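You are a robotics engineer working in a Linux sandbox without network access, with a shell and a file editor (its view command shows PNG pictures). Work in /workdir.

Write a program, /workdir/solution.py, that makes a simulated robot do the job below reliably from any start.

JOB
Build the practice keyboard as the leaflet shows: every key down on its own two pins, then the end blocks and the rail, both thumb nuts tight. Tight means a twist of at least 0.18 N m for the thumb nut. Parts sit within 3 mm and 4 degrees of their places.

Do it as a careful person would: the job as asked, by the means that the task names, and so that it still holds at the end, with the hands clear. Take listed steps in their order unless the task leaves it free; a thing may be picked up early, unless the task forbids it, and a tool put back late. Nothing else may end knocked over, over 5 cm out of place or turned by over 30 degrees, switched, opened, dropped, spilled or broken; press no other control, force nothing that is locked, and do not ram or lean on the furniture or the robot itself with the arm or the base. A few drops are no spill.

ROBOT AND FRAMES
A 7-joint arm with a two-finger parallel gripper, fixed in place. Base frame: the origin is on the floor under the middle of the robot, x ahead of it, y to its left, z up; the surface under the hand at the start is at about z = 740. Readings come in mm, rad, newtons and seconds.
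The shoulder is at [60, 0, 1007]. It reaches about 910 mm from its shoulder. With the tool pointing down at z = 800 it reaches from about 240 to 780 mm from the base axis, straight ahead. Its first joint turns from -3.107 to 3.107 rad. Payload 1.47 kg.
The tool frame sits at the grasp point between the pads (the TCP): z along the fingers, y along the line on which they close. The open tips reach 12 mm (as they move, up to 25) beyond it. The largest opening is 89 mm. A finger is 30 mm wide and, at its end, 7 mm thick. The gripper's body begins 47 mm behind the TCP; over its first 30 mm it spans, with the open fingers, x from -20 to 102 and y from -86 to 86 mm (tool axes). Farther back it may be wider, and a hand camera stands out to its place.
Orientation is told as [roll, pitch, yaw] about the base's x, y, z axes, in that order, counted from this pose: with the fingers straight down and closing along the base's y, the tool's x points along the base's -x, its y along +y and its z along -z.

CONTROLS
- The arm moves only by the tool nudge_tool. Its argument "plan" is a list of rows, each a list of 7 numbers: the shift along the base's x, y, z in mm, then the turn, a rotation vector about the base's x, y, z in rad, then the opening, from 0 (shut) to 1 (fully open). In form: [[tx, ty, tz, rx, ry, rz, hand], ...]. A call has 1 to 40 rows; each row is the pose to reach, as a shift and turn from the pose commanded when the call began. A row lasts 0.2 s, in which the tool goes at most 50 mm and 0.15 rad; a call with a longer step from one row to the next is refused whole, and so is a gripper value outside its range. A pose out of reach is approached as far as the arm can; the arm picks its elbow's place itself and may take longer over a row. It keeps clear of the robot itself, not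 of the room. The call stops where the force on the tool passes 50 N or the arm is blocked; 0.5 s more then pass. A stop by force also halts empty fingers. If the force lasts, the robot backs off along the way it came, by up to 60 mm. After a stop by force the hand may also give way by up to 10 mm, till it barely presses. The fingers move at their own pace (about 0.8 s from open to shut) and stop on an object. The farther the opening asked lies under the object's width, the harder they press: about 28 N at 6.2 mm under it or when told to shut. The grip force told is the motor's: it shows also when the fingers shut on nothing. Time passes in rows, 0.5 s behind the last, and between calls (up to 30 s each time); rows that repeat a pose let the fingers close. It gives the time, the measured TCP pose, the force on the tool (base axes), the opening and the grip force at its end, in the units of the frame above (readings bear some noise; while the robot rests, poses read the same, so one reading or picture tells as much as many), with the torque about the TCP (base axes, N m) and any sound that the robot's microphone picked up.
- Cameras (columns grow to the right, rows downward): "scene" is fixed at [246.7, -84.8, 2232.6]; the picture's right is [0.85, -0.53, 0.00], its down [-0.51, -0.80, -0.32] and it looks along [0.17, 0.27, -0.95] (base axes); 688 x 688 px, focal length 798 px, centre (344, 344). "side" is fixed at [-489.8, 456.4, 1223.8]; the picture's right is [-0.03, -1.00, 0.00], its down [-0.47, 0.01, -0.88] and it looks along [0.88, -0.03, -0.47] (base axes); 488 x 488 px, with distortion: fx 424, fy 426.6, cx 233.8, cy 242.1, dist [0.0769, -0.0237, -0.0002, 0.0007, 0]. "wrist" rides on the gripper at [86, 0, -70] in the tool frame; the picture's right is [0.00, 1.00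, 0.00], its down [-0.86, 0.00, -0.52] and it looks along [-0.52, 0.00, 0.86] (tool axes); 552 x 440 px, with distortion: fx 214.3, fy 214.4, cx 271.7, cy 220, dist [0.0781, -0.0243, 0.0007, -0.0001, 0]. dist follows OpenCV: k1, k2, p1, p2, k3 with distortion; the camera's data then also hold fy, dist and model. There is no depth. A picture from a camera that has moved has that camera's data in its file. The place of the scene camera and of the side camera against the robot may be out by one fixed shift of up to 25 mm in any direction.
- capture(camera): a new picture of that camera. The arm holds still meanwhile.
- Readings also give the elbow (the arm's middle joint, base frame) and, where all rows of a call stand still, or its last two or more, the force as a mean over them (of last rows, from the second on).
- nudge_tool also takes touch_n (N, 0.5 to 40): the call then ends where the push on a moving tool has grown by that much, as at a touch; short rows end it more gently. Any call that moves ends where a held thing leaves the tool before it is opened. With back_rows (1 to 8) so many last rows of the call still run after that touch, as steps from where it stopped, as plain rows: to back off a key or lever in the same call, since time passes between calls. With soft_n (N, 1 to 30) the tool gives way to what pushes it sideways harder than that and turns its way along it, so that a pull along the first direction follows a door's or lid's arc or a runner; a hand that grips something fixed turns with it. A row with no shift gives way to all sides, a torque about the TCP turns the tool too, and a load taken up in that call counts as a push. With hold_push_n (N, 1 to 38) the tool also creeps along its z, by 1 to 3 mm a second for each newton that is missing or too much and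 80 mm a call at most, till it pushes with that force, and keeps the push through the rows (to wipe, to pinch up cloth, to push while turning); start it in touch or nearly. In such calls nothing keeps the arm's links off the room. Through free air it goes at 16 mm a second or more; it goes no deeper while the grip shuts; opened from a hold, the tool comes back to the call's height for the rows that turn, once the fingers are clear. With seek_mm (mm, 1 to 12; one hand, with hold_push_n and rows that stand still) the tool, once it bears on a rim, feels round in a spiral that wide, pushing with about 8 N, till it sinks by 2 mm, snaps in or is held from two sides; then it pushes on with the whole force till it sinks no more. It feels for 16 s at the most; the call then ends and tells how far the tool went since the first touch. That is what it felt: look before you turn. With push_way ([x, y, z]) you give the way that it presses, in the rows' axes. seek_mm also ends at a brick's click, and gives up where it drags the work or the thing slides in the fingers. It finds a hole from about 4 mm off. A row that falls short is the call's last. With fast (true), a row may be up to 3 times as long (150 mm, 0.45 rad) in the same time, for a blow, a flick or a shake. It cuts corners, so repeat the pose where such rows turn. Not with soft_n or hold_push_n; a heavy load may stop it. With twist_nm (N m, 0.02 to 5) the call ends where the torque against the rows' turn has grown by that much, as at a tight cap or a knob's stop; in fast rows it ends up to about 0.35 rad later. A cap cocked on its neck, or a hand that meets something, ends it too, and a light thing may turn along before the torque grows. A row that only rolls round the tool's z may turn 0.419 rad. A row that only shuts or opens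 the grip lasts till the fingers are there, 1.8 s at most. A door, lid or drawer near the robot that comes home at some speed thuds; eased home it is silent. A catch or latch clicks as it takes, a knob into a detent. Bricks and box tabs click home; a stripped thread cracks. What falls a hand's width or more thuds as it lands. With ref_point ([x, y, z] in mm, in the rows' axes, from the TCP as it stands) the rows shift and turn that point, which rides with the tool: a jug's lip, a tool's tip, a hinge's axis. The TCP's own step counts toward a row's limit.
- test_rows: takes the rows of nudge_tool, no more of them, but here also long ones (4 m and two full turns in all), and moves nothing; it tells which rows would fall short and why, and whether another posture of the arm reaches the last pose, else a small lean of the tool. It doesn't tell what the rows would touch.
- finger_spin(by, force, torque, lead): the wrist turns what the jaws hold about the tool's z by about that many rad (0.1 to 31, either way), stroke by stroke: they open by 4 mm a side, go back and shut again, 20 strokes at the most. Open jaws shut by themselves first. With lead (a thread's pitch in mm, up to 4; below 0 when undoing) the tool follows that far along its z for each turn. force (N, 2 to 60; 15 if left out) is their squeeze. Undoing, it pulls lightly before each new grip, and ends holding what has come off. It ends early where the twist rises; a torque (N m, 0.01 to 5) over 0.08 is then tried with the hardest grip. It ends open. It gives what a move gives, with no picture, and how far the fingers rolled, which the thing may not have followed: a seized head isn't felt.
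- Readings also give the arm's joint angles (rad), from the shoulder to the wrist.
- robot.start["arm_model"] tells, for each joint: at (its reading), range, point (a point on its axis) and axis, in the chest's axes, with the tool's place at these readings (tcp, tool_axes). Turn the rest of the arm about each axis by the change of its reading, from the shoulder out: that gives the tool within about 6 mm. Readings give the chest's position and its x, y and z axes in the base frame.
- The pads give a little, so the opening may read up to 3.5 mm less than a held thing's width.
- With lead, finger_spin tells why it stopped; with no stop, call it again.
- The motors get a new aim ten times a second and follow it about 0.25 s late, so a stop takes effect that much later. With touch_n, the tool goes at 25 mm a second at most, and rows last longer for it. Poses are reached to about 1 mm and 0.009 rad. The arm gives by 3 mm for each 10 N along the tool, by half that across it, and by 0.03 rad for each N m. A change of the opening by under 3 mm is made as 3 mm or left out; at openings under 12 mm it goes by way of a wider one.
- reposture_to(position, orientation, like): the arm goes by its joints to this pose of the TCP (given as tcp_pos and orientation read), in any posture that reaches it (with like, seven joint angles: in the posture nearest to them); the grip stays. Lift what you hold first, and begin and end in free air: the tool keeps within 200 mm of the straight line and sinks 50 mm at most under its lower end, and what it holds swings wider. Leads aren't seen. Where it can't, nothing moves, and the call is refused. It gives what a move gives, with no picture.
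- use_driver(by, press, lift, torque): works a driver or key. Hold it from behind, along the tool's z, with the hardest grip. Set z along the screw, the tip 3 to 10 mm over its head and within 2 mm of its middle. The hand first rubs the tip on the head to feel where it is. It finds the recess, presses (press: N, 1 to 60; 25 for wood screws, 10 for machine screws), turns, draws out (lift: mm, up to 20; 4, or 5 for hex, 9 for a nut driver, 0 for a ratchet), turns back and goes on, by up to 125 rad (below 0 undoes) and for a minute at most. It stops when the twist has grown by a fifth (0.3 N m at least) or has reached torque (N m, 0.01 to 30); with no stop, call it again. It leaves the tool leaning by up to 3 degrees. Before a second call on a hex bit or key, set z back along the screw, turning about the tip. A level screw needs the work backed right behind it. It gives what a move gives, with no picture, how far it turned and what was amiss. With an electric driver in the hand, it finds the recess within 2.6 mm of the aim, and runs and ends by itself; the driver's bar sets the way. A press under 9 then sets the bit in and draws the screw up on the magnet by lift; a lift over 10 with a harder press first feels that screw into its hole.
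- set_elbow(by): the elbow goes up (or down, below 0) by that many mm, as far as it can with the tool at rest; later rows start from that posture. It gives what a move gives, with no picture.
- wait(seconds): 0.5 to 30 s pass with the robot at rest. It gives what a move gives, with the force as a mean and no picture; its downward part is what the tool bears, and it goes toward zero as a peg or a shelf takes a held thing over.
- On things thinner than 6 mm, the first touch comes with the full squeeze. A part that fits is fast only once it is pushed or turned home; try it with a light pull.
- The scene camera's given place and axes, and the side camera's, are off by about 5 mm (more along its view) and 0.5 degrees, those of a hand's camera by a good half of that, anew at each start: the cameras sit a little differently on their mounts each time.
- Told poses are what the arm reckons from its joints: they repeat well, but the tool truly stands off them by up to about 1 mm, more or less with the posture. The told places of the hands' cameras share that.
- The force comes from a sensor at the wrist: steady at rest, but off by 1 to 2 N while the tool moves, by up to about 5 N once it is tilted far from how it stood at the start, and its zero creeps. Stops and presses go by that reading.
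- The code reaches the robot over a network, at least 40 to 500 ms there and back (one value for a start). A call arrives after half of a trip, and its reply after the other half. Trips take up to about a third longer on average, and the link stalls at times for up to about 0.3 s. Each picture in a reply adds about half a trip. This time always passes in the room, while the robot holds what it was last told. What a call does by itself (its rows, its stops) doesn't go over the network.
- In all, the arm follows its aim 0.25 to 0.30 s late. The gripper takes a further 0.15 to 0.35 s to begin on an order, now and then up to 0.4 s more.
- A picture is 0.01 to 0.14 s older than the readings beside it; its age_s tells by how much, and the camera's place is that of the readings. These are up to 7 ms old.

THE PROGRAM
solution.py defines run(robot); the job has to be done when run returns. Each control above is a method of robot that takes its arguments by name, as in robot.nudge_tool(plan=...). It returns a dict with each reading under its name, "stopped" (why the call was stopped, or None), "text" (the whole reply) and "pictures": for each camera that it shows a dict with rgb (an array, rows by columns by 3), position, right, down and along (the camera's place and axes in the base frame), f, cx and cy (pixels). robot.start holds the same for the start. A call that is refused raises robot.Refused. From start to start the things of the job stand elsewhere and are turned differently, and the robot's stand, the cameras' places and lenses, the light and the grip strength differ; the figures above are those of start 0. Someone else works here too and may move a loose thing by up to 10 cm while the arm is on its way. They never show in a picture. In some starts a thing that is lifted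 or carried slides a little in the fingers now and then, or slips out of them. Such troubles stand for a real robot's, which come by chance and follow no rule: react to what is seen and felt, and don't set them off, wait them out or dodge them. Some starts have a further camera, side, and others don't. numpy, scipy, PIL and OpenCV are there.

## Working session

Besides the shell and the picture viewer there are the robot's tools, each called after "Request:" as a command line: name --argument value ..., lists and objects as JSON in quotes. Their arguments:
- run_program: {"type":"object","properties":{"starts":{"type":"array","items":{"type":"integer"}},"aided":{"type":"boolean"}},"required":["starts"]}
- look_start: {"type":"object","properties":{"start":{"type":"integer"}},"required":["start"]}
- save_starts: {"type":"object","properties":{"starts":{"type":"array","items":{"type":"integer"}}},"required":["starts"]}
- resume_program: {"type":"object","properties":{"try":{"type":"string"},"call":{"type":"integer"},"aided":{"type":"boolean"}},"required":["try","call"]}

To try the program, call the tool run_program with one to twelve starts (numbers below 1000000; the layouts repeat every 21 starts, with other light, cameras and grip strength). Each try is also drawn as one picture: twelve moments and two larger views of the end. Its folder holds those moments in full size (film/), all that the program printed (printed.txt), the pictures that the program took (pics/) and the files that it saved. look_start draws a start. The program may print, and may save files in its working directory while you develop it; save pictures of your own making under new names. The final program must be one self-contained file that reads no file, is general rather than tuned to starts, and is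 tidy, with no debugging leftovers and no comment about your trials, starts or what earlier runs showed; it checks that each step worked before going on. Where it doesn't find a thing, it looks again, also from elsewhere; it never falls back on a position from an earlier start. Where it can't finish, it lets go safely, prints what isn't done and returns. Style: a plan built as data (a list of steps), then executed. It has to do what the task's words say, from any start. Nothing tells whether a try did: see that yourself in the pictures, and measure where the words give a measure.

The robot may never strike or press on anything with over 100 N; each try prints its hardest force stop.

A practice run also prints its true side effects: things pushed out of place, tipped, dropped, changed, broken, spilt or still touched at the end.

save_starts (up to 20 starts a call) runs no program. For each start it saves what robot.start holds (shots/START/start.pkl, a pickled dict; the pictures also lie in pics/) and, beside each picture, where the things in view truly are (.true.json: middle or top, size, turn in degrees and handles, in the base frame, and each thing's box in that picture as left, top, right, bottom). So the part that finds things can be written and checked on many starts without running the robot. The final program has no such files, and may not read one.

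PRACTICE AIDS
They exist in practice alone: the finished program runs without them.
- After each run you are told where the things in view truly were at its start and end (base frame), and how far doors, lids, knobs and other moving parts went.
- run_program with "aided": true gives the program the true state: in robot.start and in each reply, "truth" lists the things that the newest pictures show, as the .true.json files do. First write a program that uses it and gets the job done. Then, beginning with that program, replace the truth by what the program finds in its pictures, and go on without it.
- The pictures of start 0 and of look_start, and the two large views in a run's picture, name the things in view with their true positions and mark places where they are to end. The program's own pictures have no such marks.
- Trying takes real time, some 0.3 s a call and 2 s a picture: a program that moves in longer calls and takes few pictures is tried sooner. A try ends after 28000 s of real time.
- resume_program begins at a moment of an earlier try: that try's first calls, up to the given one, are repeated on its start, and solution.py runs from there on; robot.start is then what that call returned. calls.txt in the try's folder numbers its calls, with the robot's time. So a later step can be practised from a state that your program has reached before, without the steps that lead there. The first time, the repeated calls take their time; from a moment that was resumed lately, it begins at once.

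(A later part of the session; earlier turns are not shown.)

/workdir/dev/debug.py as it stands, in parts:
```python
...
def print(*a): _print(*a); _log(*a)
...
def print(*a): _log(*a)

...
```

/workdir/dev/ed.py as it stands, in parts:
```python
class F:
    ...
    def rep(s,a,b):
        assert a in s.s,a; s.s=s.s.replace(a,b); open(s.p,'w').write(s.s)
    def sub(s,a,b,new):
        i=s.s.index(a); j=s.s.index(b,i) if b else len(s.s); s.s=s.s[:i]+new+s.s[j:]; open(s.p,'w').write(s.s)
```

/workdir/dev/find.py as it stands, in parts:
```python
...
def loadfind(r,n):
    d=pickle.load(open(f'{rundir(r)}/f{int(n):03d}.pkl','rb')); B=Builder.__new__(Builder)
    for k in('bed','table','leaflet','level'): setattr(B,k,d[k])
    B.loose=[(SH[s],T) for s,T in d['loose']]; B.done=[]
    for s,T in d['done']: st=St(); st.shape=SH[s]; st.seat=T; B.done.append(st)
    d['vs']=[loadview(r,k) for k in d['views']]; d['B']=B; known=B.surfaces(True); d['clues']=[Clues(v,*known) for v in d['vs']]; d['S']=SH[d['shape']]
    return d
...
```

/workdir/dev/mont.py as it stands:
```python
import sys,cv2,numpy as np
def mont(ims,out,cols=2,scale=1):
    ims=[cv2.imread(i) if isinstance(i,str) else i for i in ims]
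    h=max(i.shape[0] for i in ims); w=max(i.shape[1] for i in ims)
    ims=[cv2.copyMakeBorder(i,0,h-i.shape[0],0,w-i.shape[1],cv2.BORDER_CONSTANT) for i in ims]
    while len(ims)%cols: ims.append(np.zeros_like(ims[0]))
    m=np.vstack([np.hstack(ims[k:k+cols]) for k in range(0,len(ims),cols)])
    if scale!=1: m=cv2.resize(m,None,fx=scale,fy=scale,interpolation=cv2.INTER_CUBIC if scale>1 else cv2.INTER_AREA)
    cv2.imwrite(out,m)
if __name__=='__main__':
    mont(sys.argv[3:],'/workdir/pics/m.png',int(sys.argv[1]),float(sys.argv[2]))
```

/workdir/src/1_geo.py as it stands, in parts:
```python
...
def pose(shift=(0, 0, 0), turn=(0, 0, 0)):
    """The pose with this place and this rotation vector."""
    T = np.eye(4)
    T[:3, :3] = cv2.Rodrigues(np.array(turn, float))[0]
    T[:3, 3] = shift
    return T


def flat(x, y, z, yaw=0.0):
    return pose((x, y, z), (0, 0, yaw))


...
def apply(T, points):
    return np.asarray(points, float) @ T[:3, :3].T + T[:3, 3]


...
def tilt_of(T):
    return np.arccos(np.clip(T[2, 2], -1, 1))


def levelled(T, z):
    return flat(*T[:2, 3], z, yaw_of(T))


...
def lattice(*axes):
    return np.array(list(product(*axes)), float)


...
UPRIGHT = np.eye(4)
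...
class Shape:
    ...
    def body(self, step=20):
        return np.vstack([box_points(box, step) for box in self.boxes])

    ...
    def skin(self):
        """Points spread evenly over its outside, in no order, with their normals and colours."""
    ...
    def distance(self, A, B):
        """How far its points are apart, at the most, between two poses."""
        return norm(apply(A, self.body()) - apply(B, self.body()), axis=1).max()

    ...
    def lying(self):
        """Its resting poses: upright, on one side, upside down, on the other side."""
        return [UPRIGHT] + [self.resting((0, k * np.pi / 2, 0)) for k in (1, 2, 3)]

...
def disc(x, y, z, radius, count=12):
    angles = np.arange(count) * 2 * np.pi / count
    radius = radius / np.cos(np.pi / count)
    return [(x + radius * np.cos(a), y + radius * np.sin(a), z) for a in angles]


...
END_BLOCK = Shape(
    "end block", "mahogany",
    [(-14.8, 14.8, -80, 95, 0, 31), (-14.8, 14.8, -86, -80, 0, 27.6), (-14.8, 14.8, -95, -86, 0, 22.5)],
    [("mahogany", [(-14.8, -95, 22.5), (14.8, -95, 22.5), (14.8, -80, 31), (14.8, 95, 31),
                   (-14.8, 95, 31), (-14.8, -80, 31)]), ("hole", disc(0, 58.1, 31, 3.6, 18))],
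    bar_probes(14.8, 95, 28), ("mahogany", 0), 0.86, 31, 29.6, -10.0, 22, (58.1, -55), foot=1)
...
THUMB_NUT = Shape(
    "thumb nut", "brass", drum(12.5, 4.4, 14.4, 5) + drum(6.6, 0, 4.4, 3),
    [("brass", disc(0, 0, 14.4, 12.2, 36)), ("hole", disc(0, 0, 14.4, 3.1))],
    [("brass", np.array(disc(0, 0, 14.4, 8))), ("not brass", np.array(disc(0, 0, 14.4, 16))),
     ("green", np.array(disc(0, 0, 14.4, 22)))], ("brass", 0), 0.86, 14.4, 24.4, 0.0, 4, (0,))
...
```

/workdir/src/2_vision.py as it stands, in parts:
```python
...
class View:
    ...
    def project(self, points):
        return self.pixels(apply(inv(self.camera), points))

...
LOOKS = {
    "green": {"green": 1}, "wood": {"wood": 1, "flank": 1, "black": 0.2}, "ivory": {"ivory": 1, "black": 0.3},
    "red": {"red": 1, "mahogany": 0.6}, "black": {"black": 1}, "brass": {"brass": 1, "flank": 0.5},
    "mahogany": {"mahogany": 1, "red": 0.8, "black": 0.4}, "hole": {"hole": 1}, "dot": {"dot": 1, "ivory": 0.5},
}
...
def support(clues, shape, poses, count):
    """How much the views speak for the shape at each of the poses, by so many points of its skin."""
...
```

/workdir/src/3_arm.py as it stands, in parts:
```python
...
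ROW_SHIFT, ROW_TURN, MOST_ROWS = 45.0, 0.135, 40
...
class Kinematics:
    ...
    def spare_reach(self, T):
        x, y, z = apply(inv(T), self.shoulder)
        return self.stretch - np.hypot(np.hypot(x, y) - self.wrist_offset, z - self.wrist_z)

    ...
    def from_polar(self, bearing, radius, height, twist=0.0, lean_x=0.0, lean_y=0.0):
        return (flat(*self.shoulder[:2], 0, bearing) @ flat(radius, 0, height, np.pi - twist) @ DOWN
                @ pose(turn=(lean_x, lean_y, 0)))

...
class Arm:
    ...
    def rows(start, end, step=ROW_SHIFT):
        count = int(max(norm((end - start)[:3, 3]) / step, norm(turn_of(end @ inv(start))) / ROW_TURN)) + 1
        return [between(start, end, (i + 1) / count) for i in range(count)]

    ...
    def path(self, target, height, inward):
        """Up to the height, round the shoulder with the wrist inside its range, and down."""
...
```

```bash
cd /workdir && cat dev/debug.py dev/build.py dev/resume.py dev/nospin.py dev/x_topple.py dev/find.py dev/rep.py dev/ed.py; nproc; free -g
```

```text
# ---- development patches (not part of the final program)
import pickle as _pk, os as _os, sys as _sys, time as _time
_N=[0]; _LOG=open('log.txt','w'); _print=print
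def _log(*a): _print(*a,file=_LOG,flush=True)
def print(*a): _print(*a); _log(*a)
_adjust=adjust
def adjust(views,shape,arrange,spread,reaches):
    T,x,share=_adjust(views,shape,arrange,spread,reaches)
    f=_sys._getframe(1)
    while f.f_code.co_name in('refine','<listcomp>','<genexpr>','<lambda>'): f=f.f_back
    who=f.f_code.co_name
    v=views[0]
    _log('      fit',getattr(v,'n',-1),who,shape.name,np.round(x,2).tolist(),round(share,2))
    v.__dict__.setdefault('fits',[]).append((who,shape.name,T,share))
    _dump(v)
    return T,x,share
def _dump(v):
    if hasattr(v,'n'):
        B=_B[0]; held=getattr(B,'held',None)
        _pk.dump(dict(pic=v.pic,camera=v.camera,tool=v.tool,green=v.green,solids=v.solids,fits=getattr(v,'fits',[]),bed=getattr(B,'bed',None),level=getattr(B,'level',None),held=held and (held.shape.name,held.sitting),opening=B.arm.opening),open(f'v{v.n:03d}.pkl','wb'))
_init=View.__init__
def _vinit(self,picture,camera,green,tool=None):
    _init(self,picture,camera,green,tool); _N[0]+=1; self.n=_N[0]; self.green=green
    self.pic={k:v for k,v in picture.items() if k!='rgb'}; self.pic['jpg']=cv2.imencode('.jpg',picture['rgb'],[cv2.IMWRITE_JPEG_QUALITY,97,cv2.IMWRITE_JPEG_SAMPLING_FACTOR,0x111111])[1]; _dump(self)
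    f=_sys._getframe(2); _log('    view',self.n,f.f_code.co_name,'t',_B[0].arm.reply['clock'],'call',_C[0])
View.__init__=_vinit
_C=[0]
class _Count:
    def __init__(s,r): s.r=r; s.start=r.start; s.Refused=r.Refused
    def __getattr__(s,n):
        def f(**k): _C[0]+=1; return getattr(s.r,n)(**k)
        return f
_B=[None]; _binit=Builder.__init__
def _b(self,robot): _B[0]=self; _binit(self,_Count(robot))
Builder.__init__=_b
_note=Arm.note
def _n(self,r):
    _note(self,r)
    std=('clock','tcp_pos','orientation','ft_','gripper_w','finger_f','joint','elbow','chest','mean force','stopped','stops so far')
    extra=[l for l in r['text'].split('\n') if not l.startswith(std)]
    if r['stopped'] or extra: _log('      !',r['clock'],'call',_C[0],[n for n in [_sys._getframe(k).f_code.co_name for k in (2,3,4)] if n[0]!='_'][:2],(r['stopped'] or '').replace('the force on the tool changed by as much as was asked','touch').split('; the commanded')[0],extra,np.round(r['tcp_pos'],1),r['ft_force'],r['gripper_width'])
Arm.note=_n
_ti=Trouble.__init__
def _t(self,*a): _ti(self,*a); _log('      TROUBLE',a,_B[0].arm.reply['clock'] if _B[0] else '','call',_C[0])
Trouble.__init__=_t
_settle=Arm.settle
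def _s(self,target,spots,within):
    c=_C[0]; _settle(self,target,spots,within); _log('      settle',_C[0]-c,np.round((apply(self.tool,spots)-apply(target,spots))[:,:2],2).tolist())
Arm.settle=_s
_SH={s.name:s for s in [*WHITE_KEYS.values(),BLACK_KEY,END_BLOCK,RAIL,THUMB_NUT]}
_co=Builder.carry_out
def _c(self,step):
    _log('== step',step.name,'call',_C[0],'t',self.arm.reply['clock'],'real',round(_time.time()-_T0))
    st={k:getattr(self,k) for k in('green','scene_camera','mount','level','bed','leaflet','table','free','kinematics')}
    st['kinematics']=st['kinematics'].__dict__; st['loose']=[(s.name,T) for s,T in self.loose]; st['done']=[d.name for d in self.done]; st['hand']=self.arm.hand
    _pk.dump(st,open(f'state{_C[0]}.pkl','wb'))
    return _co(self,step)
Builder.carry_out=_c; _T0=_time.time()
_tr=Builder.travel
def _t2(self,target):
    c=_C[0]; _tr(self,target); q=self.kinematics.solve(self.arm.aim)
    _log('      travel',_C[0]-c,np.round(self.kinematics.polar(target),2).tolist(),'dq',None if q is None else np.round(self.arm.joints-q,1).tolist())
Builder.travel=_t2
_rp=Arm.reposture
def _r2(self,t,j): _log('      reposture',np.round(self.joints,1).tolist(),np.round(j,1).tolist()); _rp(self,t,j); _log('       ->',np.round(self.joints,1).tolist())
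Arm.reposture=_r2
_ft=Arm.feel_to
def _f2(self,*a,**k):
    r=_ft(self,*a,**k); B=_B[0]
    if _sys._getframe(1).f_code.co_name=='lower': _log('      reached',round(B.held_height(),1),'k',_sys._getframe(1).f_locals['k'],'of',round(_sys._getframe(1).f_locals['lowest'],1))
    return r
Arm.feel_to=_f2
_mh=Builder.measure_held
def _m2(self,view):
    g=self.held.sitting; r=_mh(self,view); d=inv(g)@self.held.sitting
    if norm(d[:3,3])>1.5 or norm(turn_of(d))>0.02: _log('      SLID',np.round(d[:3,3],1).tolist(),np.round(turn_of(d),3).tolist(),'opening',self.arm.opening,'view',view.n)
    if not r: _log('      NOTE not measured',view.n)
    return r
Builder.measure_held=_m2
def print(*a): _log(*a)

_fa=find_anyhow
def find_anyhow(clues,shape,near,level):
    t=_time.time(); sc,T=_fa(clues,shape,near,level); B=_B[0]
    _pk.dump(dict(views=[c.view.n for c in clues],shape=shape.name,near=near,level=level,bed=B.bed,table=B.table,leaflet=B.leaflet,loose=[(s.name,P) for s,P in B.loose],done=[(d.shape.name,d.seat) for d in B.done],T=T,score=sc),open(f'f{clues[0].view.n:03d}.pkl','wb'))
    _log('      NOTE found',clues[0].view.n,shape.name,round(sc,2),np.round(T[:3,3]-(0,0,level)).tolist(),'up',np.round(T[2,:3],2).tolist(),'yaw',round(float(np.degrees(np.arctan2(T[1,1],T[0,1])))),'s',round(_time.time()-t))
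    return sc,T
Builder_take=Builder.take
def _tk(self,g):
    k=[i for i,r in enumerate([*g.shape.lying,g.shape.standing]) if r is g.rest]
    if self.astray: _log('      NOTE take for rest',k,np.round(self.kinematics.polar(g.tool),2).tolist(),round(g.width,1))
    Builder_take(self,g)
Builder.take=_tk

_ph=Builder.press_home
def _ph2(self,step):
    p=_ph(self,step); _log('   seat',step.name,*_SEAT,round(p,1)); return p
Builder.press_home=_ph2
_SEAT=[0,0]; _rf=refine
def refine(view,shape,T,spread,*a):
    R,share=_rf(view,shape,T,spread,*a)
    if spread is IN_SEAT: h=[(0,y,0) for y in shape.holes]; _SEAT[:]=round(norm((apply(R,h)-apply(T,h))[:,:2],axis=1).max(),2),round(share,2)
    return R,share
import sys,glob,pickle,base64,zlib
s=''.join(open(f).read() for f in sorted(glob.glob('/workdir/src/*.py')))
for a in sys.argv[1:]:
    if ':' in a:   # resume:RUN:CALL
        _,r,c=a.split(':'); r,_,st=r.partition('_'); d=glob.glob(f'/workdir/runs/{int(r):03d}_start{st or "*"}')[0]
        s+=f"\n_STATE={base64.b64encode(zlib.compress(open(f'{d}/state{c}.pkl','rb').read()))!r}\n_C[0]={c}\n"+open('/workdir/dev/resume.py').read()
    else: s+=open(f'/workdir/dev/{a}.py').read()
open('/workdir/solution.py','w').write(s)
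compile(s,'s','exec')
import base64 as _b64, zlib as _zl
_st=_pk.loads(_zl.decompress(_b64.b64decode(_STATE)))
Kinematics.__init__=lambda self,start: self.__dict__.update(_st['kinematics'])
_plan=make_plan
make_plan=lambda: [s for s in _plan() if s.name not in _st['done']]
def _b2(self,robot):
    _B[0]=self; tc,tp=table_colour,told_pose; g=globals(); g['table_colour']=g['told_pose']=lambda x:None
    r=_Count(robot); r.start=dict(r.start,pictures=dict(scene=dict(rgb=0),wrist=dict(rgb=0))); _binit(self,r); g['table_colour'],g['told_pose']=tc,tp
    for k,v in _st.items():
        if k not in('kinematics','hand'): setattr(self,k,v)
    self.loose=[(_SH[n],T) for n,T in _st['loose']]; self.done=[s for s in _plan() if s.name in _st['done']]; self.arm.hand=_st['hand']
Builder.__init__=_b2; Builder.survey=lambda self: None

Builder.tighten=lambda self: True

_JOBS=[('C',2),('thumb nut',2),('black key',1),('end block',3),('E',1),('black key',2),('end block',2)]
def run(robot):
    B=Builder(robot); B.survey(); plan=_plan()
    for name,k in _JOBS:
        shape=_SH[name]; step=next(s for s in plan if s.shape is shape); _log('== step',name,k,'call',_C[0],'t',B.arm.reply['clock'])
        try:
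            B.astray=None; B.map_relief(False); T,view=B.locate(shape); sl=np.radians(10)*(shape is THUMB_NUT)
            tool,w=end_grip(shape,UPRIGHT)
            for again in range(2):
                ways=[W for W in shape.ways(T) if tilt_of(W)<.1 and abs(B.kinematics.polar(W@tool)[3])<2.7 and B.can_grip(W@tool,w+12)]
                if ways: break
                B.loose.insert(0,(shape,T)); B.pick(shape); B.held.rest=UPRIGHT; hg=B.handy_grips
                B.handy_grips=lambda s,T,r=UPRIGHT: iter([1] if abs(B.kinematics.polar(T@tool)[3])<2.5 and B.can_grip(T@tool,w+12) else [])
                T=B.put_down(); del B.handy_grips
            T=min(ways,key=lambda W:abs(abs(B.kinematics.polar(W@tool)[3])-1)); B.astray=shape,T
            B.take(Grip(shape,T,T@tool,w+12,w,inv(end_grip(shape,UPRIGHT,sl)[0]),shape.standing))
            t2,w2=end_grip(shape,shape.lying[k],sl)
            B.handy_grips=lambda s,T,r=UPRIGHT: iter([1] if abs(B.kinematics.polar(T@t2)[3])<2.6 and B.can_grip(T@t2,w2+24) else [])
            T=B.put_down(); del B.handy_grips; B.scene_view(); B.wrist_view()
            B.take(Grip(shape,T,T@t2,w2+24,w2,inv(end_grip(shape,shape.lying[k])[0]),shape.lying[k])); _log('      NOTE grip',B.arm.opening)
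            T=B.put_down(); _log('      NOTE put',np.round(T[:3,3]-(0,0,B.level)).tolist(),'up',np.round(T[2,:3],2).tolist(),'yaw',round(float(np.degrees(np.arctan2(T[1,1],T[0,1])))))
            B.astray=shape,levelled(T,B.level)@flat(30,20,0,0.7)
            B.retrieve(step)
        except Trouble as e:
            B.__dict__.pop('handy_grips',None); _log('NOTE failed',e)
            try: B.recover()
            except Trouble: pass
import sys; sys.path.insert(0,'/workdir/dev')
from show import *
class St: pass
def loadfind(r,n):
    d=pickle.load(open(f'{rundir(r)}/f{int(n):03d}.pkl','rb')); B=Builder.__new__(Builder)
    for k in('bed','table','leaflet','level'): setattr(B,k,d[k])
    B.loose=[(SH[s],T) for s,T in d['loose']]; B.done=[]
    for s,T in d['done']: st=St(); st.shape=SH[s]; st.seat=T; B.done.append(st)
    d['vs']=[loadview(r,k) for k in d['views']]; d['B']=B; known=B.surfaces(True); d['clues']=[Clues(v,*known) for v in d['vs']]; d['S']=SH[d['shape']]
    return d
def crop(d,T,half=None,size=400,kinds=('rgb',),outline=True):
    S=d['S']; out=[]
    for kind in kinds:
      for c in d['clues']:
        v=c.view; uv=v.project(apply(T,S.body(3))); m=(uv.min(0)+uv.max(0))/2; h=half or max(np.ptp(uv,axis=0).max()/2+12,22); s=size/2/h
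        M=np.array([[s,0,size/2-s*m[0]],[0,s,size/2-s*m[1]]])
        if kind=='rgb': src=np.clip(255*(v.image/255)**0.7,0,255).astype(np.uint8)[:,:,::-1]
        else: src=cv2.applyColorMap(np.clip(128+50*c.gain[list(LOOKS).index(kind)],0,255).astype(np.uint8),cv2.COLORMAP_JET)
        im=cv2.warpAffine(src,M,(size,size),flags=cv2.INTER_CUBIC)
        if outline:
            for p in v.project(apply(T,S.rim[in_sight(v,S,T)])): cv2.circle(im,tuple(np.round((M@np.r_[p,1])*8).astype(int)),7,(255,255,0),-1,cv2.LINE_AA,3)
        out.append(im)
    return out
import sys,glob,re
for r in sys.argv[1:]:
  r,_,s=r.partition('_')
  for d in sorted(glob.glob(f'/workdir/runs/{int(r):03d}_start{s or "*"}')):
    L=open(d+'/log.txt').read().split('\n'); print('##',d.split('/')[-1]); cur=last=''; seats=[]; out=[]
    for i,l in enumerate(L):
        if l.startswith('== step'): cur=re.sub(r'== step (.*) call (\d+).*',r'\1@\2',l); last=l; n=0
        elif l.startswith('   seat'): seats.append('/'.join(l.split()[-3:]))
        elif 'reached' in l:
            w=l.split()
            if float(w[1])>float(w[5])+2.5 or w[3]!='0': out.append((cur,f'reached {w[1]} k{w[3]}'))
        elif re.search('TROUBLE|SLID|NOT IN|reposture|Not done|NOTE',l): out.append((cur,re.sub(r'reposture.*','reposture',l.strip())[:110]))
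        elif l.startswith('      !') and not re.search("press_home|'lower'|tighten|_f2|stops so far",l): out.append((cur,re.sub(r"\[\] |stopped in |\[[-\d., ]*\] [\d.]*$|'","",l.strip())[:130]))
        elif 'view' in l and re.search('lay_down|find_bed|sightings',l): out.append((cur,' '.join(l.split()[1:3])))
    prev=None
    for c,t in out:
        print(('\n  '+c+':' if c!=prev else ' |'),t,end=''); prev=c
    a=[[float(x) for x in t.split('/')] for t in seats] or [[0,0,0]]; print('\n  seats',len(seats),'max miss',max(x[0] for x in a),'min share',min(x[1] for x in a),'proud',min(x[2] for x in a),max(x[2] for x in a),end=''); print('  last',last)
class F:
    def __init__(s,n): import glob; s.p=glob.glob(f'/workdir/src/{n}_*.py')[0]; s.s=open(s.p).read()
    def rep(s,a,b):
        assert a in s.s,a; s.s=s.s.replace(a,b); open(s.p,'w').write(s.s)
    def sub(s,a,b,new):
        i=s.s.index(a); j=s.s.index(b,i) if b else len(s.s); s.s=s.s[:i]+new+s.s[j:]; open(s.p,'w').write(s.s)
2
               total        used        free      shared  buff/cache   available
Mem:               3           0           3           0           0           3
Swap:              0           0           0
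```

```bash
cd /workdir && cp -r src src_v15 && cat > /tmp/e.py <<'EOF'
import sys; sys.path.insert(0,'/workdir/dev')
from ed import F
f=F(3)
f.rep('''    def solve(self, T):
''','''    def within_reach(self, bearing, radius, *others):
        """As from_polar, but drawn in towards the shoulder as far as the arm's length requires."""
        while radius > 300 and self.spare_reach(self.from_polar(bearing, radius, *others)) < 9:
            radius -= 5
        return self.from_polar(bearing, radius, *others)

    def solve(self, T):
''')
f.sub('''        poses = self.rows(self.aim, self.kinematics.from_polar(*start))''','''    def reposture''','''        marks = [self.aim, self.kinematics.within_reach(*start)]
        for a, b in zip(stations, stations[1:]):
            swing, out, _, twist, *lean = b - a
            turn = abs(swing - twist) + norm(lean)
            count = int(max(np.hypot(swing * max(a[1], b[1]), out) / ROW_SHIFT, turn / ROW_TURN)) + 1
            marks += [self.kinematics.within_reach(*(a + (b - a) * (i + 1) / count)) for i in range(count)]
        return [row for a, b in zip(marks, marks[1:]) for row in self.rows(a, b)] + self.rows(marks[-1], target, 25)

''')
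f=F(4)
f.rep('''        while self.kinematics.spare_reach(self.kinematics.from_polar(*station)) < 9 and station[1] > 400:
            station[1] -= 5
        return self.kinematics.from_polar(*station)
''','''        return self.kinematics.within_reach(*station)
''')
EOF
python3 /tmp/e.py && python3 dev/build.py && cat dev/show.py && ls runs/015_start17/f*.pkl && grep -n "NOTE" runs/015_start17/log.txt | cut -c1-150
```

```text
import sys,pickle,glob; sys.path.insert(0,'/workdir/dev')
exec(''.join(open(f).read() for f in sorted(glob.glob('/workdir/src/*.py'))))
from mont import mont
SH={s.name:s for s in [*WHITE_KEYS.values(),BLACK_KEY,END_BLOCK,RAIL,THUMB_NUT,KEY_BED]}
def rundir(r): r,_,s=str(r).partition('_'); return glob.glob(f'/workdir/runs/{int(r):03d}_start{s or "*"}')[0]
def loadview(r,n):
    d=pickle.load(open(f'{rundir(r)}/v{int(n):03d}.pkl','rb')); d['pic']['rgb']=cv2.imdecode(d['pic']['jpg'],1)
    v=View(d['pic'],d['camera'],d['green'],d['tool']); v.solids=d['solids']; v.fits=d['fits']; v.bed=d['bed']; v.level=d['level']; return v
def draw(v,fits=None,s=1.5):
    im=cv2.resize(v.image.astype(np.uint8)[:,:,::-1],None,fx=s,fy=s,interpolation=cv2.INTER_CUBIC)
    for who,name,T,share in ({(f[0],f[1]):f for f in sorted(v.fits,key=lambda f:f[3])}.values() if fits is None else fits):
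        sh=SH[name]; keep=v.solids; v.solids=keep[:1] if sh is not KEY_BED else keep
        P,uv,n,c=trace(v,sh,T,2.5); v.solids=keep; e=np.abs(((v.project(apply(T,P))-uv)*n).sum(1))
        for p,k in zip(v.project(apply(T,P)),e): cv2.circle(im,tuple(np.round(((p+.5)*s-.5)*8).astype(int)),6,(255,255,0) if k<.8 else (255,0,255),-1,cv2.LINE_AA,3)
    return im
if __name__=='__main__':
    r=sys.argv[1]; ns=sys.argv[2:]; mont([draw(loadview(r,n),s=1.5 if len(ns)<5 else 1.1) for n in ns],'/workdir/pics/m.png',2 if len(ns)<5 else 3)
def rect(v,T,x0,x1,y0,y1,z,s=10,gain=1,gamma=1):
    xs,ys=np.meshgrid(np.arange(x0,x1,1/s)+.5/s,np.arange(y1,y0,-1/s)-.5/s)
    uv=v.project(apply(T,np.dstack([xs,ys,np.full(xs.shape,z)]).reshape(-1,3))).reshape(*xs.shape,2).astype(np.float32)
    im=cv2.remap(v.image,uv,None,cv2.INTER_CUBIC); return np.clip(255*(np.maximum(im,0)*gain/255)**gamma,0,255).astype(np.uint8)[:,:,::-1].copy()
def lastfit(v,name): return max((f for f in v.fits if f[1]==name),key=lambda f:f[3])[2]
runs/015_start17/f015.pkl
runs/015_start17/f041.pkl
runs/015_start17/f048.pkl
runs/015_start17/f055.pkl
runs/015_start17/f079.pkl
runs/015_start17/f089.pkl
6:      NOTE take for rest [4] [-0.59, 371.17, 770.21, -1.37, -0.0, 0.79] 12.8
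13:NOTE failed no free way was found
22:      NOTE take for rest [4] [-1.51, 382.33, 769.31, -0.99, -0.0, 1.08] 24.7
32:      NOTE take for rest [2] [0.12, 554.76, 769.36, 2.57, -0.0, -0.31] 24.7
35:      NOTE grip 24.0
43:      NOTE put [592.0, 72.0, 14.0] up [-0.0, 0.0, -1.0] yaw -170
54:      NOTE found 15 thumb nut 2.91 [590.0, 72.0, -2.0] up [0.03, -0.09, 1.0] yaw 8 s 6
73:      NOTE take for rest [4] [-0.32, 539.73, 770.2, 2.3, -0.0, 0.79] 12.1
78:NOTE failed no free way was found
96:      NOTE take for rest [4] [-0.25, 607.16, 770.04, -1.68, -0.0, 0.79] 29.6
108:      NOTE take for rest [3] [-0.18, 503.84, 888.27, 2.26, 0.0, -0.79] 31.0
111:      NOTE grip 30.8
129:      NOTE put [573.0, -95.0, 15.0] up [1.0, 0.0, -0.0] yaw -10
140:      NOTE found 41 end block 1.82 [578.0, -65.0, 15.0] up [1.0, 0.01, 0.08] yaw 170 s 7
141:      NOTE take for rest [3] [-0.16, 516.46, 767.09, -3.12, -0.0, 0.0] 31.0
157:      NOTE found 48 end block 1.92 [586.0, -65.0, 14.0] up [0.99, 0.0, 0.1] yaw 170 s 7
158:      NOTE take for rest [3] [-0.15, 523.97, 767.09, -3.12, -0.0, 0.0] 31.0
174:      NOTE found 55 end block 1.92 [579.0, -95.0, 16.0] up [1.0, 0.0, 0.03] yaw -10 s 7
175:      NOTE take for rest [4] [-0.15, 473.62, 769.99, 0.03, -0.0, 0.79] 31.0
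184:NOTE failed no free way was found
194:      NOTE take for rest [4] [-1.62, 456.83, 770.21, 0.78, -0.0, 0.79] 12.8
203:NOTE failed no free way was found
213:      NOTE take for rest [4] [-1.52, 523.23, 770.2, 0.78, -0.0, 0.79] 12.1
225:      NOTE take for rest [2] [-1.86, 571.69, 848.74, -2.03, -0.0, -0.79] 12.1
228:      NOTE grip 12.0
234:      NOTE put [-136.0, -536.0, 31.0] up [-0.0, 0.0, -1.0] yaw 60
245:      NOTE found 79 black key 1.77 [-136.0, -535.0, 32.0] up [0.0, -0.0, -1.0] yaw 60 s 6
246:      NOTE take for rest [4] [-1.91, 529.32, 779.4, 0.19, -0.0, 0.79] 12.1
256:      NOTE take for rest [0] [-1.85, 570.8, 848.74, -2.03, -0.0, -0.79] 12.1
274:      NOTE found 89 black key 1.47 [-135.0, -535.0, -0.0] up [0.03, 0.01, 1.0] yaw 60 s 7
289:      NOTE take for rest [4] [-1.83, 684.86, 770.04, -1.03, -0.0, 0.79] 29.6
296:NOTE failed no free way was found
```

```bash
cd /workdir && cat > /tmp/t1.py <<'EOF'
import sys,time; sys.path.insert(0,'/workdir/dev')
from find import *
from scipy.optimize import minimize
def fit(d,rest,place,count):
    S=d['S']; L=d['level']; rng=np.random.default_rng(0); sp=np.array([1.5,2,1.5/S.half_length*(1 if S is not THUMB_NUT else .01)])
    for _ in range(8):
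        st=rng.normal(size=(20,3))*sp; st=np.vstack([st,-st])
        sc=support(d['clues'],S,np.array([place@flat(a,b,0,c)@rest for a,b,c in st]),count)
        b=st[np.argsort(-sc)[:8]]; m=b.mean(0); place=place@flat(m[0],m[1],0,m[2]); sp=.5*sp+.45*np.sqrt((b**2).mean(0))
    return support(d['clues'],S,(place@rest)[None],10**6)[0],place@rest
for n in (15,41,48,55):
    d=loadfind('15',n); S=d['S']; T=d['T']; c=apply(T,(0,0,S.height/2)); yaw=np.arctan2(T[1,1],T[0,1])-np.pi/2
    print(n,S.name,len(S.skin[0]))
    for k,rest in enumerate(S.lying):
        for turn in (0,np.pi)[:1+(S is not THUMB_NUT)]:
            place=flat(c[0],c[1],d['level'],yaw+turn); place=place@pose(np.r_[-apply(rest,(0,0,S.height/2))[:2],0])
            sc,P=fit(d,rest,place,6000); print('  ',k,round(np.degrees(np.arctan2(P[1,1],P[0,1]))),round(sc,3),np.round(P[:3,3]-(0,0,d['level']),1),np.round(P[2,:3],2))
EOF
python3 /tmp/t1.py
```

```text
15 thumb nut 1513
   0 8 2.741 [591.1  72.4   0. ] [0. 0. 1.]
   1 8 1.525 [589.5  81.   12.3] [-1.  0.  0.]
   2 8 2.427 [591.   72.2  14.4] [-0.  0. -1.]
   3 8 1.554 [591.6  64.8  12.3] [ 1.  0. -0.]
41 end block 11186
   0 170 1.796 [577.  -80.1   0. ] [0. 0. 1.]
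   0 -10 1.821 [573.8 -79.5   0. ] [0. 0. 1.]
   1 170 1.789 [572.9 -94.7  14.8] [-1.  0.  0.]
   1 -10 1.79 [576.2 -64.4  14.8] [-1.  0.  0.]
   2 170 1.824 [574.6 -79.7  31. ] [-0.  0. -1.]
   2 -10 1.802 [576.4 -80.   31. ] [-0.  0. -1.]
   3 170 1.798 [578.1 -64.6  14.8] [ 1.  0. -0.]
   3 -10 1.805 [573.5 -95.   14.8] [ 1.  0. -0.]
48 end block 11186
   0 170 1.882 [583.9 -80.5   0. ] [0. 0. 1.]
   0 -10 1.863 [582.1 -80.    0. ] [0. 0. 1.]
   1 171 1.841 [581.  -95.3  14.8] [-1.  0.  0.]
   1 -10 1.85 [585.9 -65.3  14.8] [-1.  0.  0.]
   2 170 1.871 [582.1 -79.9  31. ] [-0.  0. -1.]
   2 -10 1.877 [583.9 -80.4  31. ] [-0.  0. -1.]
   3 170 1.876 [585.7 -65.2  14.8] [ 1.  0. -0.]
   3 -10 1.845 [580.4 -95.4  14.8] [ 1.  0. -0.]
55 end block 11186
   0 -10 1.893 [580.9 -79.9   0. ] [0. 0. 1.]
   0 170 1.884 [582.5 -80.3   0. ] [0. 0. 1.]
   1 -10 1.865 [584.5 -65.   14.8] [-1.  0.  0.]
   1 170 1.867 [579.6 -95.2  14.8] [-1.  0.  0.]
   2 -10 1.895 [583.5 -80.7  31. ] [-0.  0. -1.]
   2 170 1.894 [582.  -80.3  31. ] [-0.  0. -1.]
   3 -10 1.884 [579.5 -95.5  14.8] [ 1.  0. -0.]
   3 170 1.879 [585.3 -65.3  14.8] [ 1.  0. -0.]
```

```bash
cd /workdir && cat > /tmp/t2.py <<'EOF'
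import sys,time; sys.path.insert(0,'/workdir/dev')
from find import *
def crop2(d,T,size=380,half=None):
    S=d['S']; out=[]
    for kind in ('rgb','rg','green'):
      for c in d['clues']:
        v=c.view; uv=v.project(apply(T,S.body(3))); m=(uv.min(0)+uv.max(0))/2; h=half or max(np.ptp(uv,axis=0).max()/2+12,22); s=size/2/h
        M=np.array([[s,0,size/2-s*m[0]],[0,s,size/2-s*m[1]]])
        if kind=='rgb': src=np.clip(255*(v.image/255)**0.6,0,255).astype(np.uint8)[:,:,::-1]
        elif kind=='rg': src=cv2.applyColorMap(np.clip(60+300*v.colours[...,0],0,255).astype(np.uint8),cv2.COLORMAP_JET)
        else: src=cv2.applyColorMap(np.clip(255*v.chance['green'],0,255).astype(np.uint8),cv2.COLORMAP_JET)
        out.append(cv2.warpAffine(src,M,(size,size),flags=cv2.INTER_CUBIC))
    return out
d=loadfind('15',41); mont(crop2(d,d['T']),'/workdir/pics/m.png',4)
d=loadfind('15',15); mont(crop2(d,d['T']),'/workdir/pics/m2.png',4)
EOF
python3 /tmp/t2.py
```

```text
(no output)
```

View /workdir/pics/m.png

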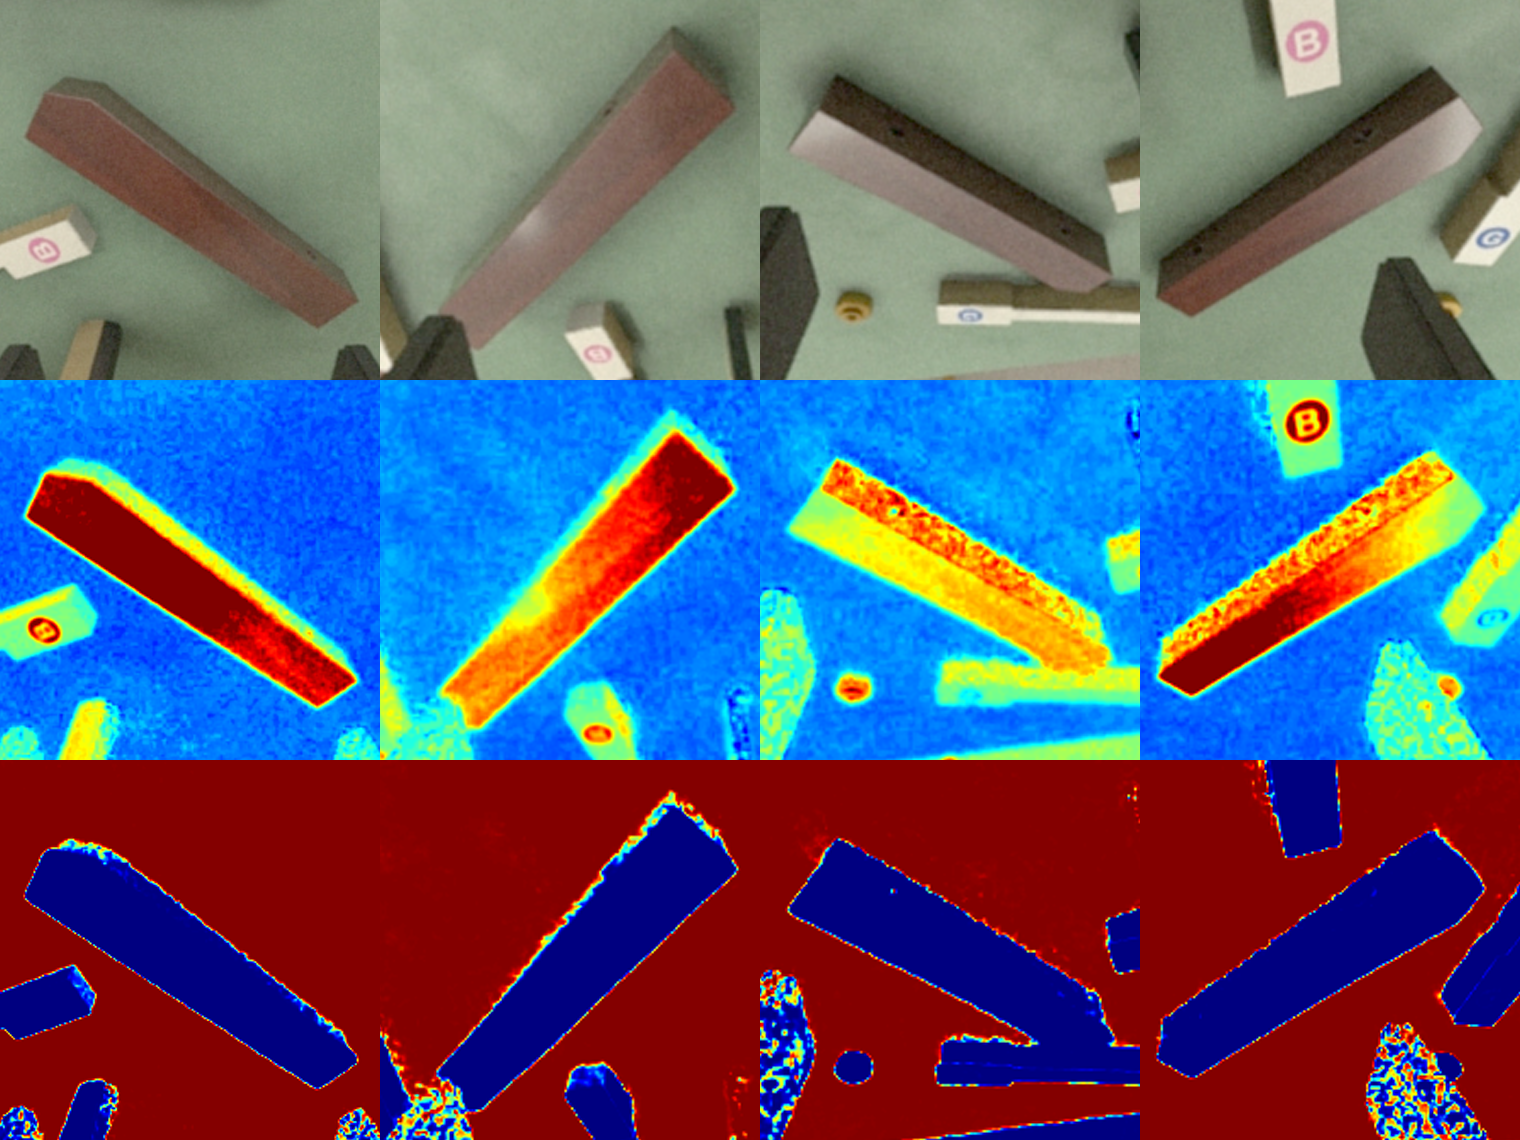

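View /workdir/pics/m2.png

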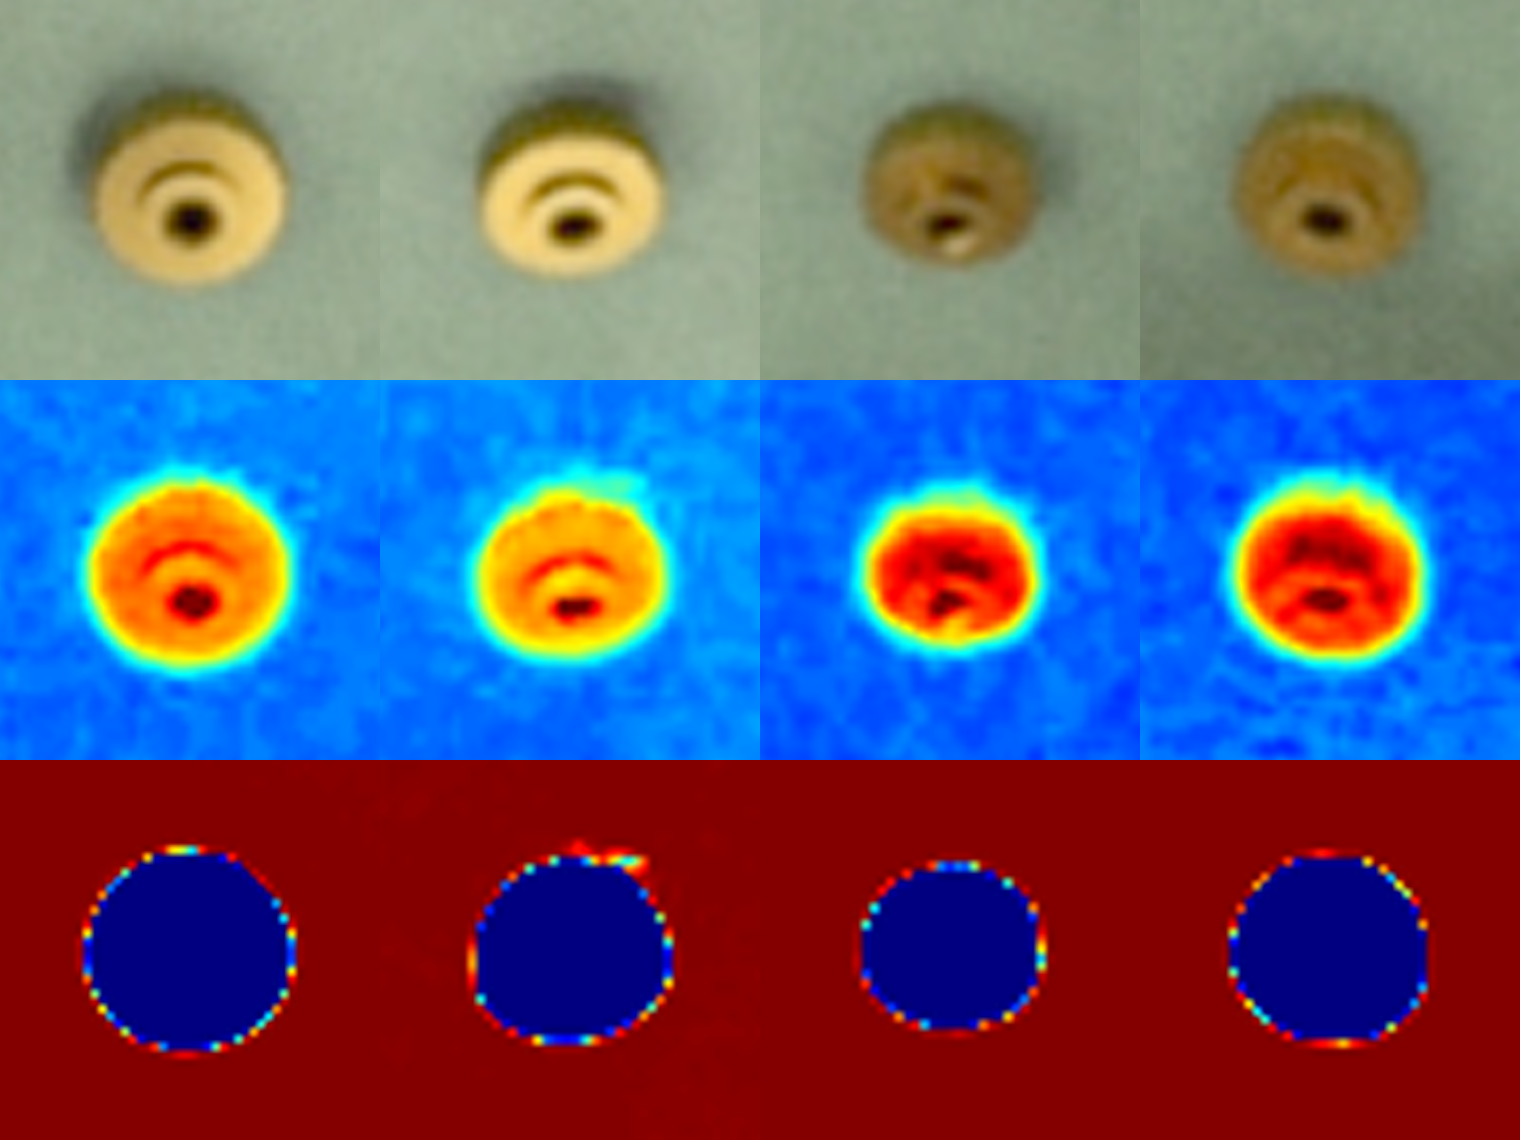

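```bash
cd /workdir && cat > /tmp/e.py <<'EOF'
import sys; sys.path.insert(0,'/workdir/dev')
from ed import F
f=F(1)
f.sub('''        chance, points, normals = np.random.default_rng(0), [], []''','''    def distance(self''','''        points, normals = [], []
        for (index, box), axis, side in product(enumerate(self.boxes), range(3), (0, 1)):
            normal = np.eye(3)[axis] * (2 * side - 1)
            face = lattice(*([(a, b)[side]] if i == axis else np.arange(a + (b - a) % 1.5 / 2, b, 1.5)
                             for i, (a, b) in enumerate(np.reshape(box, (3, 2)))))
            points.append(face[~inside(face + 0.2 * normal, self.boxes) & ~inside(face - 0.2 * normal, self.boxes[:index])])
            normals.append(np.tile(normal, (len(points[-1]), 1)))
        order = np.random.default_rng(0).permutation(sum(map(len, points)))
        points, normals = np.vstack(points)[order], np.vstack(normals)[order]
        colours = np.full(len(points), self.stuff, object)
        for colour, corners, *_ in self.faces:
            corners = np.array(corners)
            within = Delaunay(corners[:, :2]).find_simplex(points[:, :2], tol=0.001) >= 0
            colours[within & (points[:, 2] > corners[:, 2].min() - 1)] = colour
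        for y in self.holes:
            colours[(np.hypot(points[:, 0], points[:, 1] - y) < self.bore) & (points[:, 2] == 0)] = "hole"
        return points, normals, colours

''')
f.rep('''def box_points(box, step):''','''def inside(points, boxes):
    return np.any([((points > box[0::2]) & (points < box[1::2])).all(1) for box in boxes] + [points[:, 0] > np.inf], axis=0)


def box_points(box, step):''')
f.rep('''    dot: tuple = None ''','''    bore: float = 2.05          # the radius of these holes
    dot: tuple = None ''')
f.rep('(83.1, -70), (head, hue))','(83.1, -70), dot=(head, hue))')
f.rep('(58.1, -55), foot=1)','(58.1, -55), 3.4, foot=1)')
f.rep('(110.3, -110.3))','(110.3, -110.3), 3.6)')
f.rep('0.0, 4, (0,))','0.0, 4, (0,), 3.1)')
f.rep('''    def ways(self, T):''','''    def nearest_rest(self, T, level):
        """The resting pose that T is most like, T told in the way that goes with it, and T set down on the table."""
        rests = [UPRIGHT, self.standing, *self.lying[1:]]
        _, rest, T = min(((tilt_of(way @ inv(rest)) + 0.04 * rank, rest, way) for rank, rest in enumerate(rests)
                          for way in self.ways(T)), key=lambda option: option[0])
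        down, middle = levelled(T @ inv(rest), level) @ rest, (0, 0, self.height / 2)
        down[:2, 3] += (apply(T, middle) - apply(down, middle))[:2]
        return rest, T, down

    def ways(self, T):''')
EOF
python3 /tmp/e.py; cat > /tmp/t1.py <<'EOF'
import sys,time; sys.path.insert(0,'/workdir/dev')
from find import *
import copy
def fit(cl,S,rest,place,count):
    rng=np.random.default_rng(0); sp=np.array([1.5,2,1.5/S.half_length*(1 if S is not THUMB_NUT else 1)])
    for _ in range(8):
        st=rng.normal(size=(20,3))*sp; st=np.vstack([st,-st])
        sc=support(cl,S,np.array([place@flat(a,b,0,c)@rest for a,b,c in st]),count)
        b=st[np.argsort(-sc)[:8]]; m=b.mean(0); place=place@flat(m[0],m[1],0,m[2]); sp=.5*sp+.45*np.sqrt((b**2).mean(0))
    return support(cl,S,(place@rest)[None],10**6)[0],place@rest
for n in (15,41,48,55):
    d=loadfind('15',n); S=d['S']; T=d['T']; print(n,S.name,len(S.skin[0]))
    mid=pose((0,0,S.height/2)); rows={}
    for mode in ('plain',0.5,0.8,0.95):
        cl=d['clues']
        if mode!='plain':
            cl=[copy.copy(c) for c in cl]
            for c in cl:
                clear=(c.gain!=0).any(0); ng=cv2.GaussianBlur(1-c.view.chance['green'],(0,0),1.0)
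                e=np.clip((ng-mode)/(1-mode),-1,1) if mode>.5 else 2*ng-1
                g=np.float32([e*clear]*len(LOOKS)); g[list(LOOKS).index('hole')]=(e+4*(c.view.chance['hole']-.4))*clear; c.gain=g
        for turn,k in product((0,np.pi),range(4)):
            rest,_,P=S.nearest_rest(T@mid@flat(0,0,0,turn)@pose(turn=(0,k*np.pi/2,0))@inv(mid),d['level'])
            sc,P=fit(cl,S,rest,P@inv(rest),6000); rows.setdefault((round(turn),k,tuple(np.round(P[2,:3]).astype(int).tolist()),round(np.degrees(np.arctan2(P[1,1],P[0,1]))/30)*30*(S is END_BLOCK)),[]).append(round(sc,3))
    for k,v in rows.items(): print('  ',k,v)
EOF
python3 /tmp/t1.py
```

```text
15 thumb nut 1094
   (0, 0, (0, 0, 1), 0) [np.float64(2.185), np.float64(1.001), np.float64(0.833), np.float64(0.582)]
   (0, 1, (0, 1, 0), 0) [np.float64(1.463), np.float64(0.652), np.float64(0.516), np.float64(0.386)]
   (0, 2, (0, 0, -1), 0) [np.float64(2.287), np.float64(1.004), np.float64(0.844), np.float64(0.609)]
   (0, 3, (0, 1, 0), 0) [np.float64(1.446), np.float64(0.646), np.float64(0.496), np.float64(0.357)]
   (3, 0, (0, 0, 1), 0) [np.float64(2.189), np.float64(1.003), np.float64(0.832), np.float64(0.592)]
   (3, 1, (0, 1, 0), 0) [np.float64(1.446), np.float64(0.646), np.float64(0.496), np.float64(0.357)]
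   (3, 2, (0, 0, -1), 0) [np.float64(2.285), np.float64(1.004), np.float64(0.839), np.float64(0.597)]
   (3, 3, (0, 1, 0), 0) [np.float64(1.463), np.float64(0.652), np.float64(0.516), np.float64(0.386)]
41 end block 11186
   (0, 0, (1, 0, 0), 180) [np.float64(1.799), np.float64(0.865), np.float64(0.766), np.float64(0.653)]
   (0, 1, (0, 0, 1), 180) [np.float64(1.796), np.float64(0.86), np.float64(0.76), np.float64(0.65)]
   (0, 2, (-1, 0, 0), 180) [np.float64(1.789), np.float64(0.863), np.float64(0.765), np.float64(0.656)]
   (0, 3, (0, 0, -1), 180) [np.float64(1.819), np.float64(0.865), np.float64(0.763), np.float64(0.648)]
   (3, 0, (-1, 0, 0), 0) [np.float64(1.789), np.float64(0.863), np.float64(0.766), np.float64(0.653)]
   (3, 1, (0, 0, -1), 0) [np.float64(1.798), np.float64(0.857), np.float64(0.75), np.float64(0.634)]
   (3, 2, (1, 0, 0), 0) [np.float64(1.804), np.float64(0.869), np.float64(0.766), np.float64(0.654)]
   (3, 3, (0, 0, 1), 0) [np.float64(1.82), np.float64(0.868), np.float64(0.765), np.float64(0.648)]
48 end block 11186
   (0, 0, (1, 0, 0), 180) [np.float64(1.877), np.float64(0.912), np.float64(0.806), np.float64(0.666)]
   (0, 1, (0, 0, 1), 180) [np.float64(1.881), np.float64(0.905), np.float64(0.801), np.float64(0.665)]
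   (0, 2, (-1, 0, 0), 180) [np.float64(1.841), np.float64(0.895), np.float64(0.794), np.float64(0.665)]
   (0, 3, (0, 0, -1), 180) [np.float64(1.868), np.float64(0.898), np.float64(0.793), np.float64(0.652)]
   (3, 0, (-1, 0, 0), 0) [np.float64(1.849), np.float64(0.898), np.float64(0.795), np.float64(0.659)]
   (3, 1, (0, 0, -1), 0) [np.float64(1.872), np.float64(0.898), np.float64(0.789), np.float64(0.647)]
   (3, 2, (1, 0, 0), 0) [np.float64(1.846), np.float64(0.897), np.float64(0.795), np.float64(0.66)]
   (3, 3, (0, 0, 1), 0) [np.float64(1.862), np.float64(0.897), np.float64(0.794), np.float64(0.656)]
55 end block 11186
   (0, 0, (1, 0, 0), 0) [np.float64(1.883), np.float64(0.912), np.float64(0.812), np.float64(0.695)]
   (0, 1, (0, 0, 1), 0) [np.float64(1.893), np.float64(0.903), np.float64(0.805), np.float64(0.689)]
   (0, 2, (-1, 0, 0), 0) [np.float64(1.864), np.float64(0.902), np.float64(0.804), np.float64(0.695)]
   (0, 3, (0, 0, -1), 0) [np.float64(1.888), np.float64(0.903), np.float64(0.799), np.float64(0.68)]
   (3, 0, (-1, 0, 0), 180) [np.float64(1.869), np.float64(0.901), np.float64(0.804), np.float64(0.692)]
   (3, 1, (0, 0, -1), 180) [np.float64(1.892), np.float64(0.899), np.float64(0.803), np.float64(0.681)]
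   (3, 2, (1, 0, 0), 180) [np.float64(1.879), np.float64(0.904), np.float64(0.808), np.float64(0.694)]
   (3, 3, (0, 0, 1), 180) [np.float64(1.887), np.float64(0.902), np.float64(0.805), np.float64(0.691)]
```

```bash
cd /workdir && cat > /tmp/t2.py <<'EOF'
import sys,time; sys.path.insert(0,'/workdir/dev')
from find import *
def crop3(d,T,circles,size=380,h=19):
    out=[]
    for c in d['clues']:
        v=c.view; m=v.project(apply(T,[(0,0,7)]))[0]; s=size/2/h
        M=np.array([[s,0,size/2-s*m[0]],[0,s,size/2-s*m[1]]])
        im=cv2.warpAffine(np.clip(255*(v.image/255)**0.6,0,255).astype(np.uint8)[:,:,::-1],M,(size,size),flags=cv2.INTER_CUBIC)
        for r,z,col in circles:
            P=v.project(apply(T,disc(0,0,z,r,40))); cv2.polylines(im,[np.round((np.c_[P,np.ones(40)]@M.T)*8).astype(np.int32)],True,col,1,cv2.LINE_AA,3)
        out.append(im); print(np.round(v.camera[:3,3]-T[:3,3]))
    return out
d=loadfind('15',15); T=flat(591.1,72.3,d['level'])
mont(crop3(d,T,[(12.2,0,(255,0,0)),(12.2,10,(255,255,0)),(6.25,14.4,(0,0,255)),(3.1,14.4,(0,0,255))])+crop3(d,T,[(12.2,4.4,(255,0,0)),(12.2,14.4,(255,255,0)),(3.1,14.4,(0,0,255))]),'/workdir/pics/m2.png',4)
EOF
python3 /tmp/t2.py | head -4
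```

```text
[ -48. -103.  193.]
[149. -68. 193.]
[115. 139. 192.]
[-84. 113. 192.]
```

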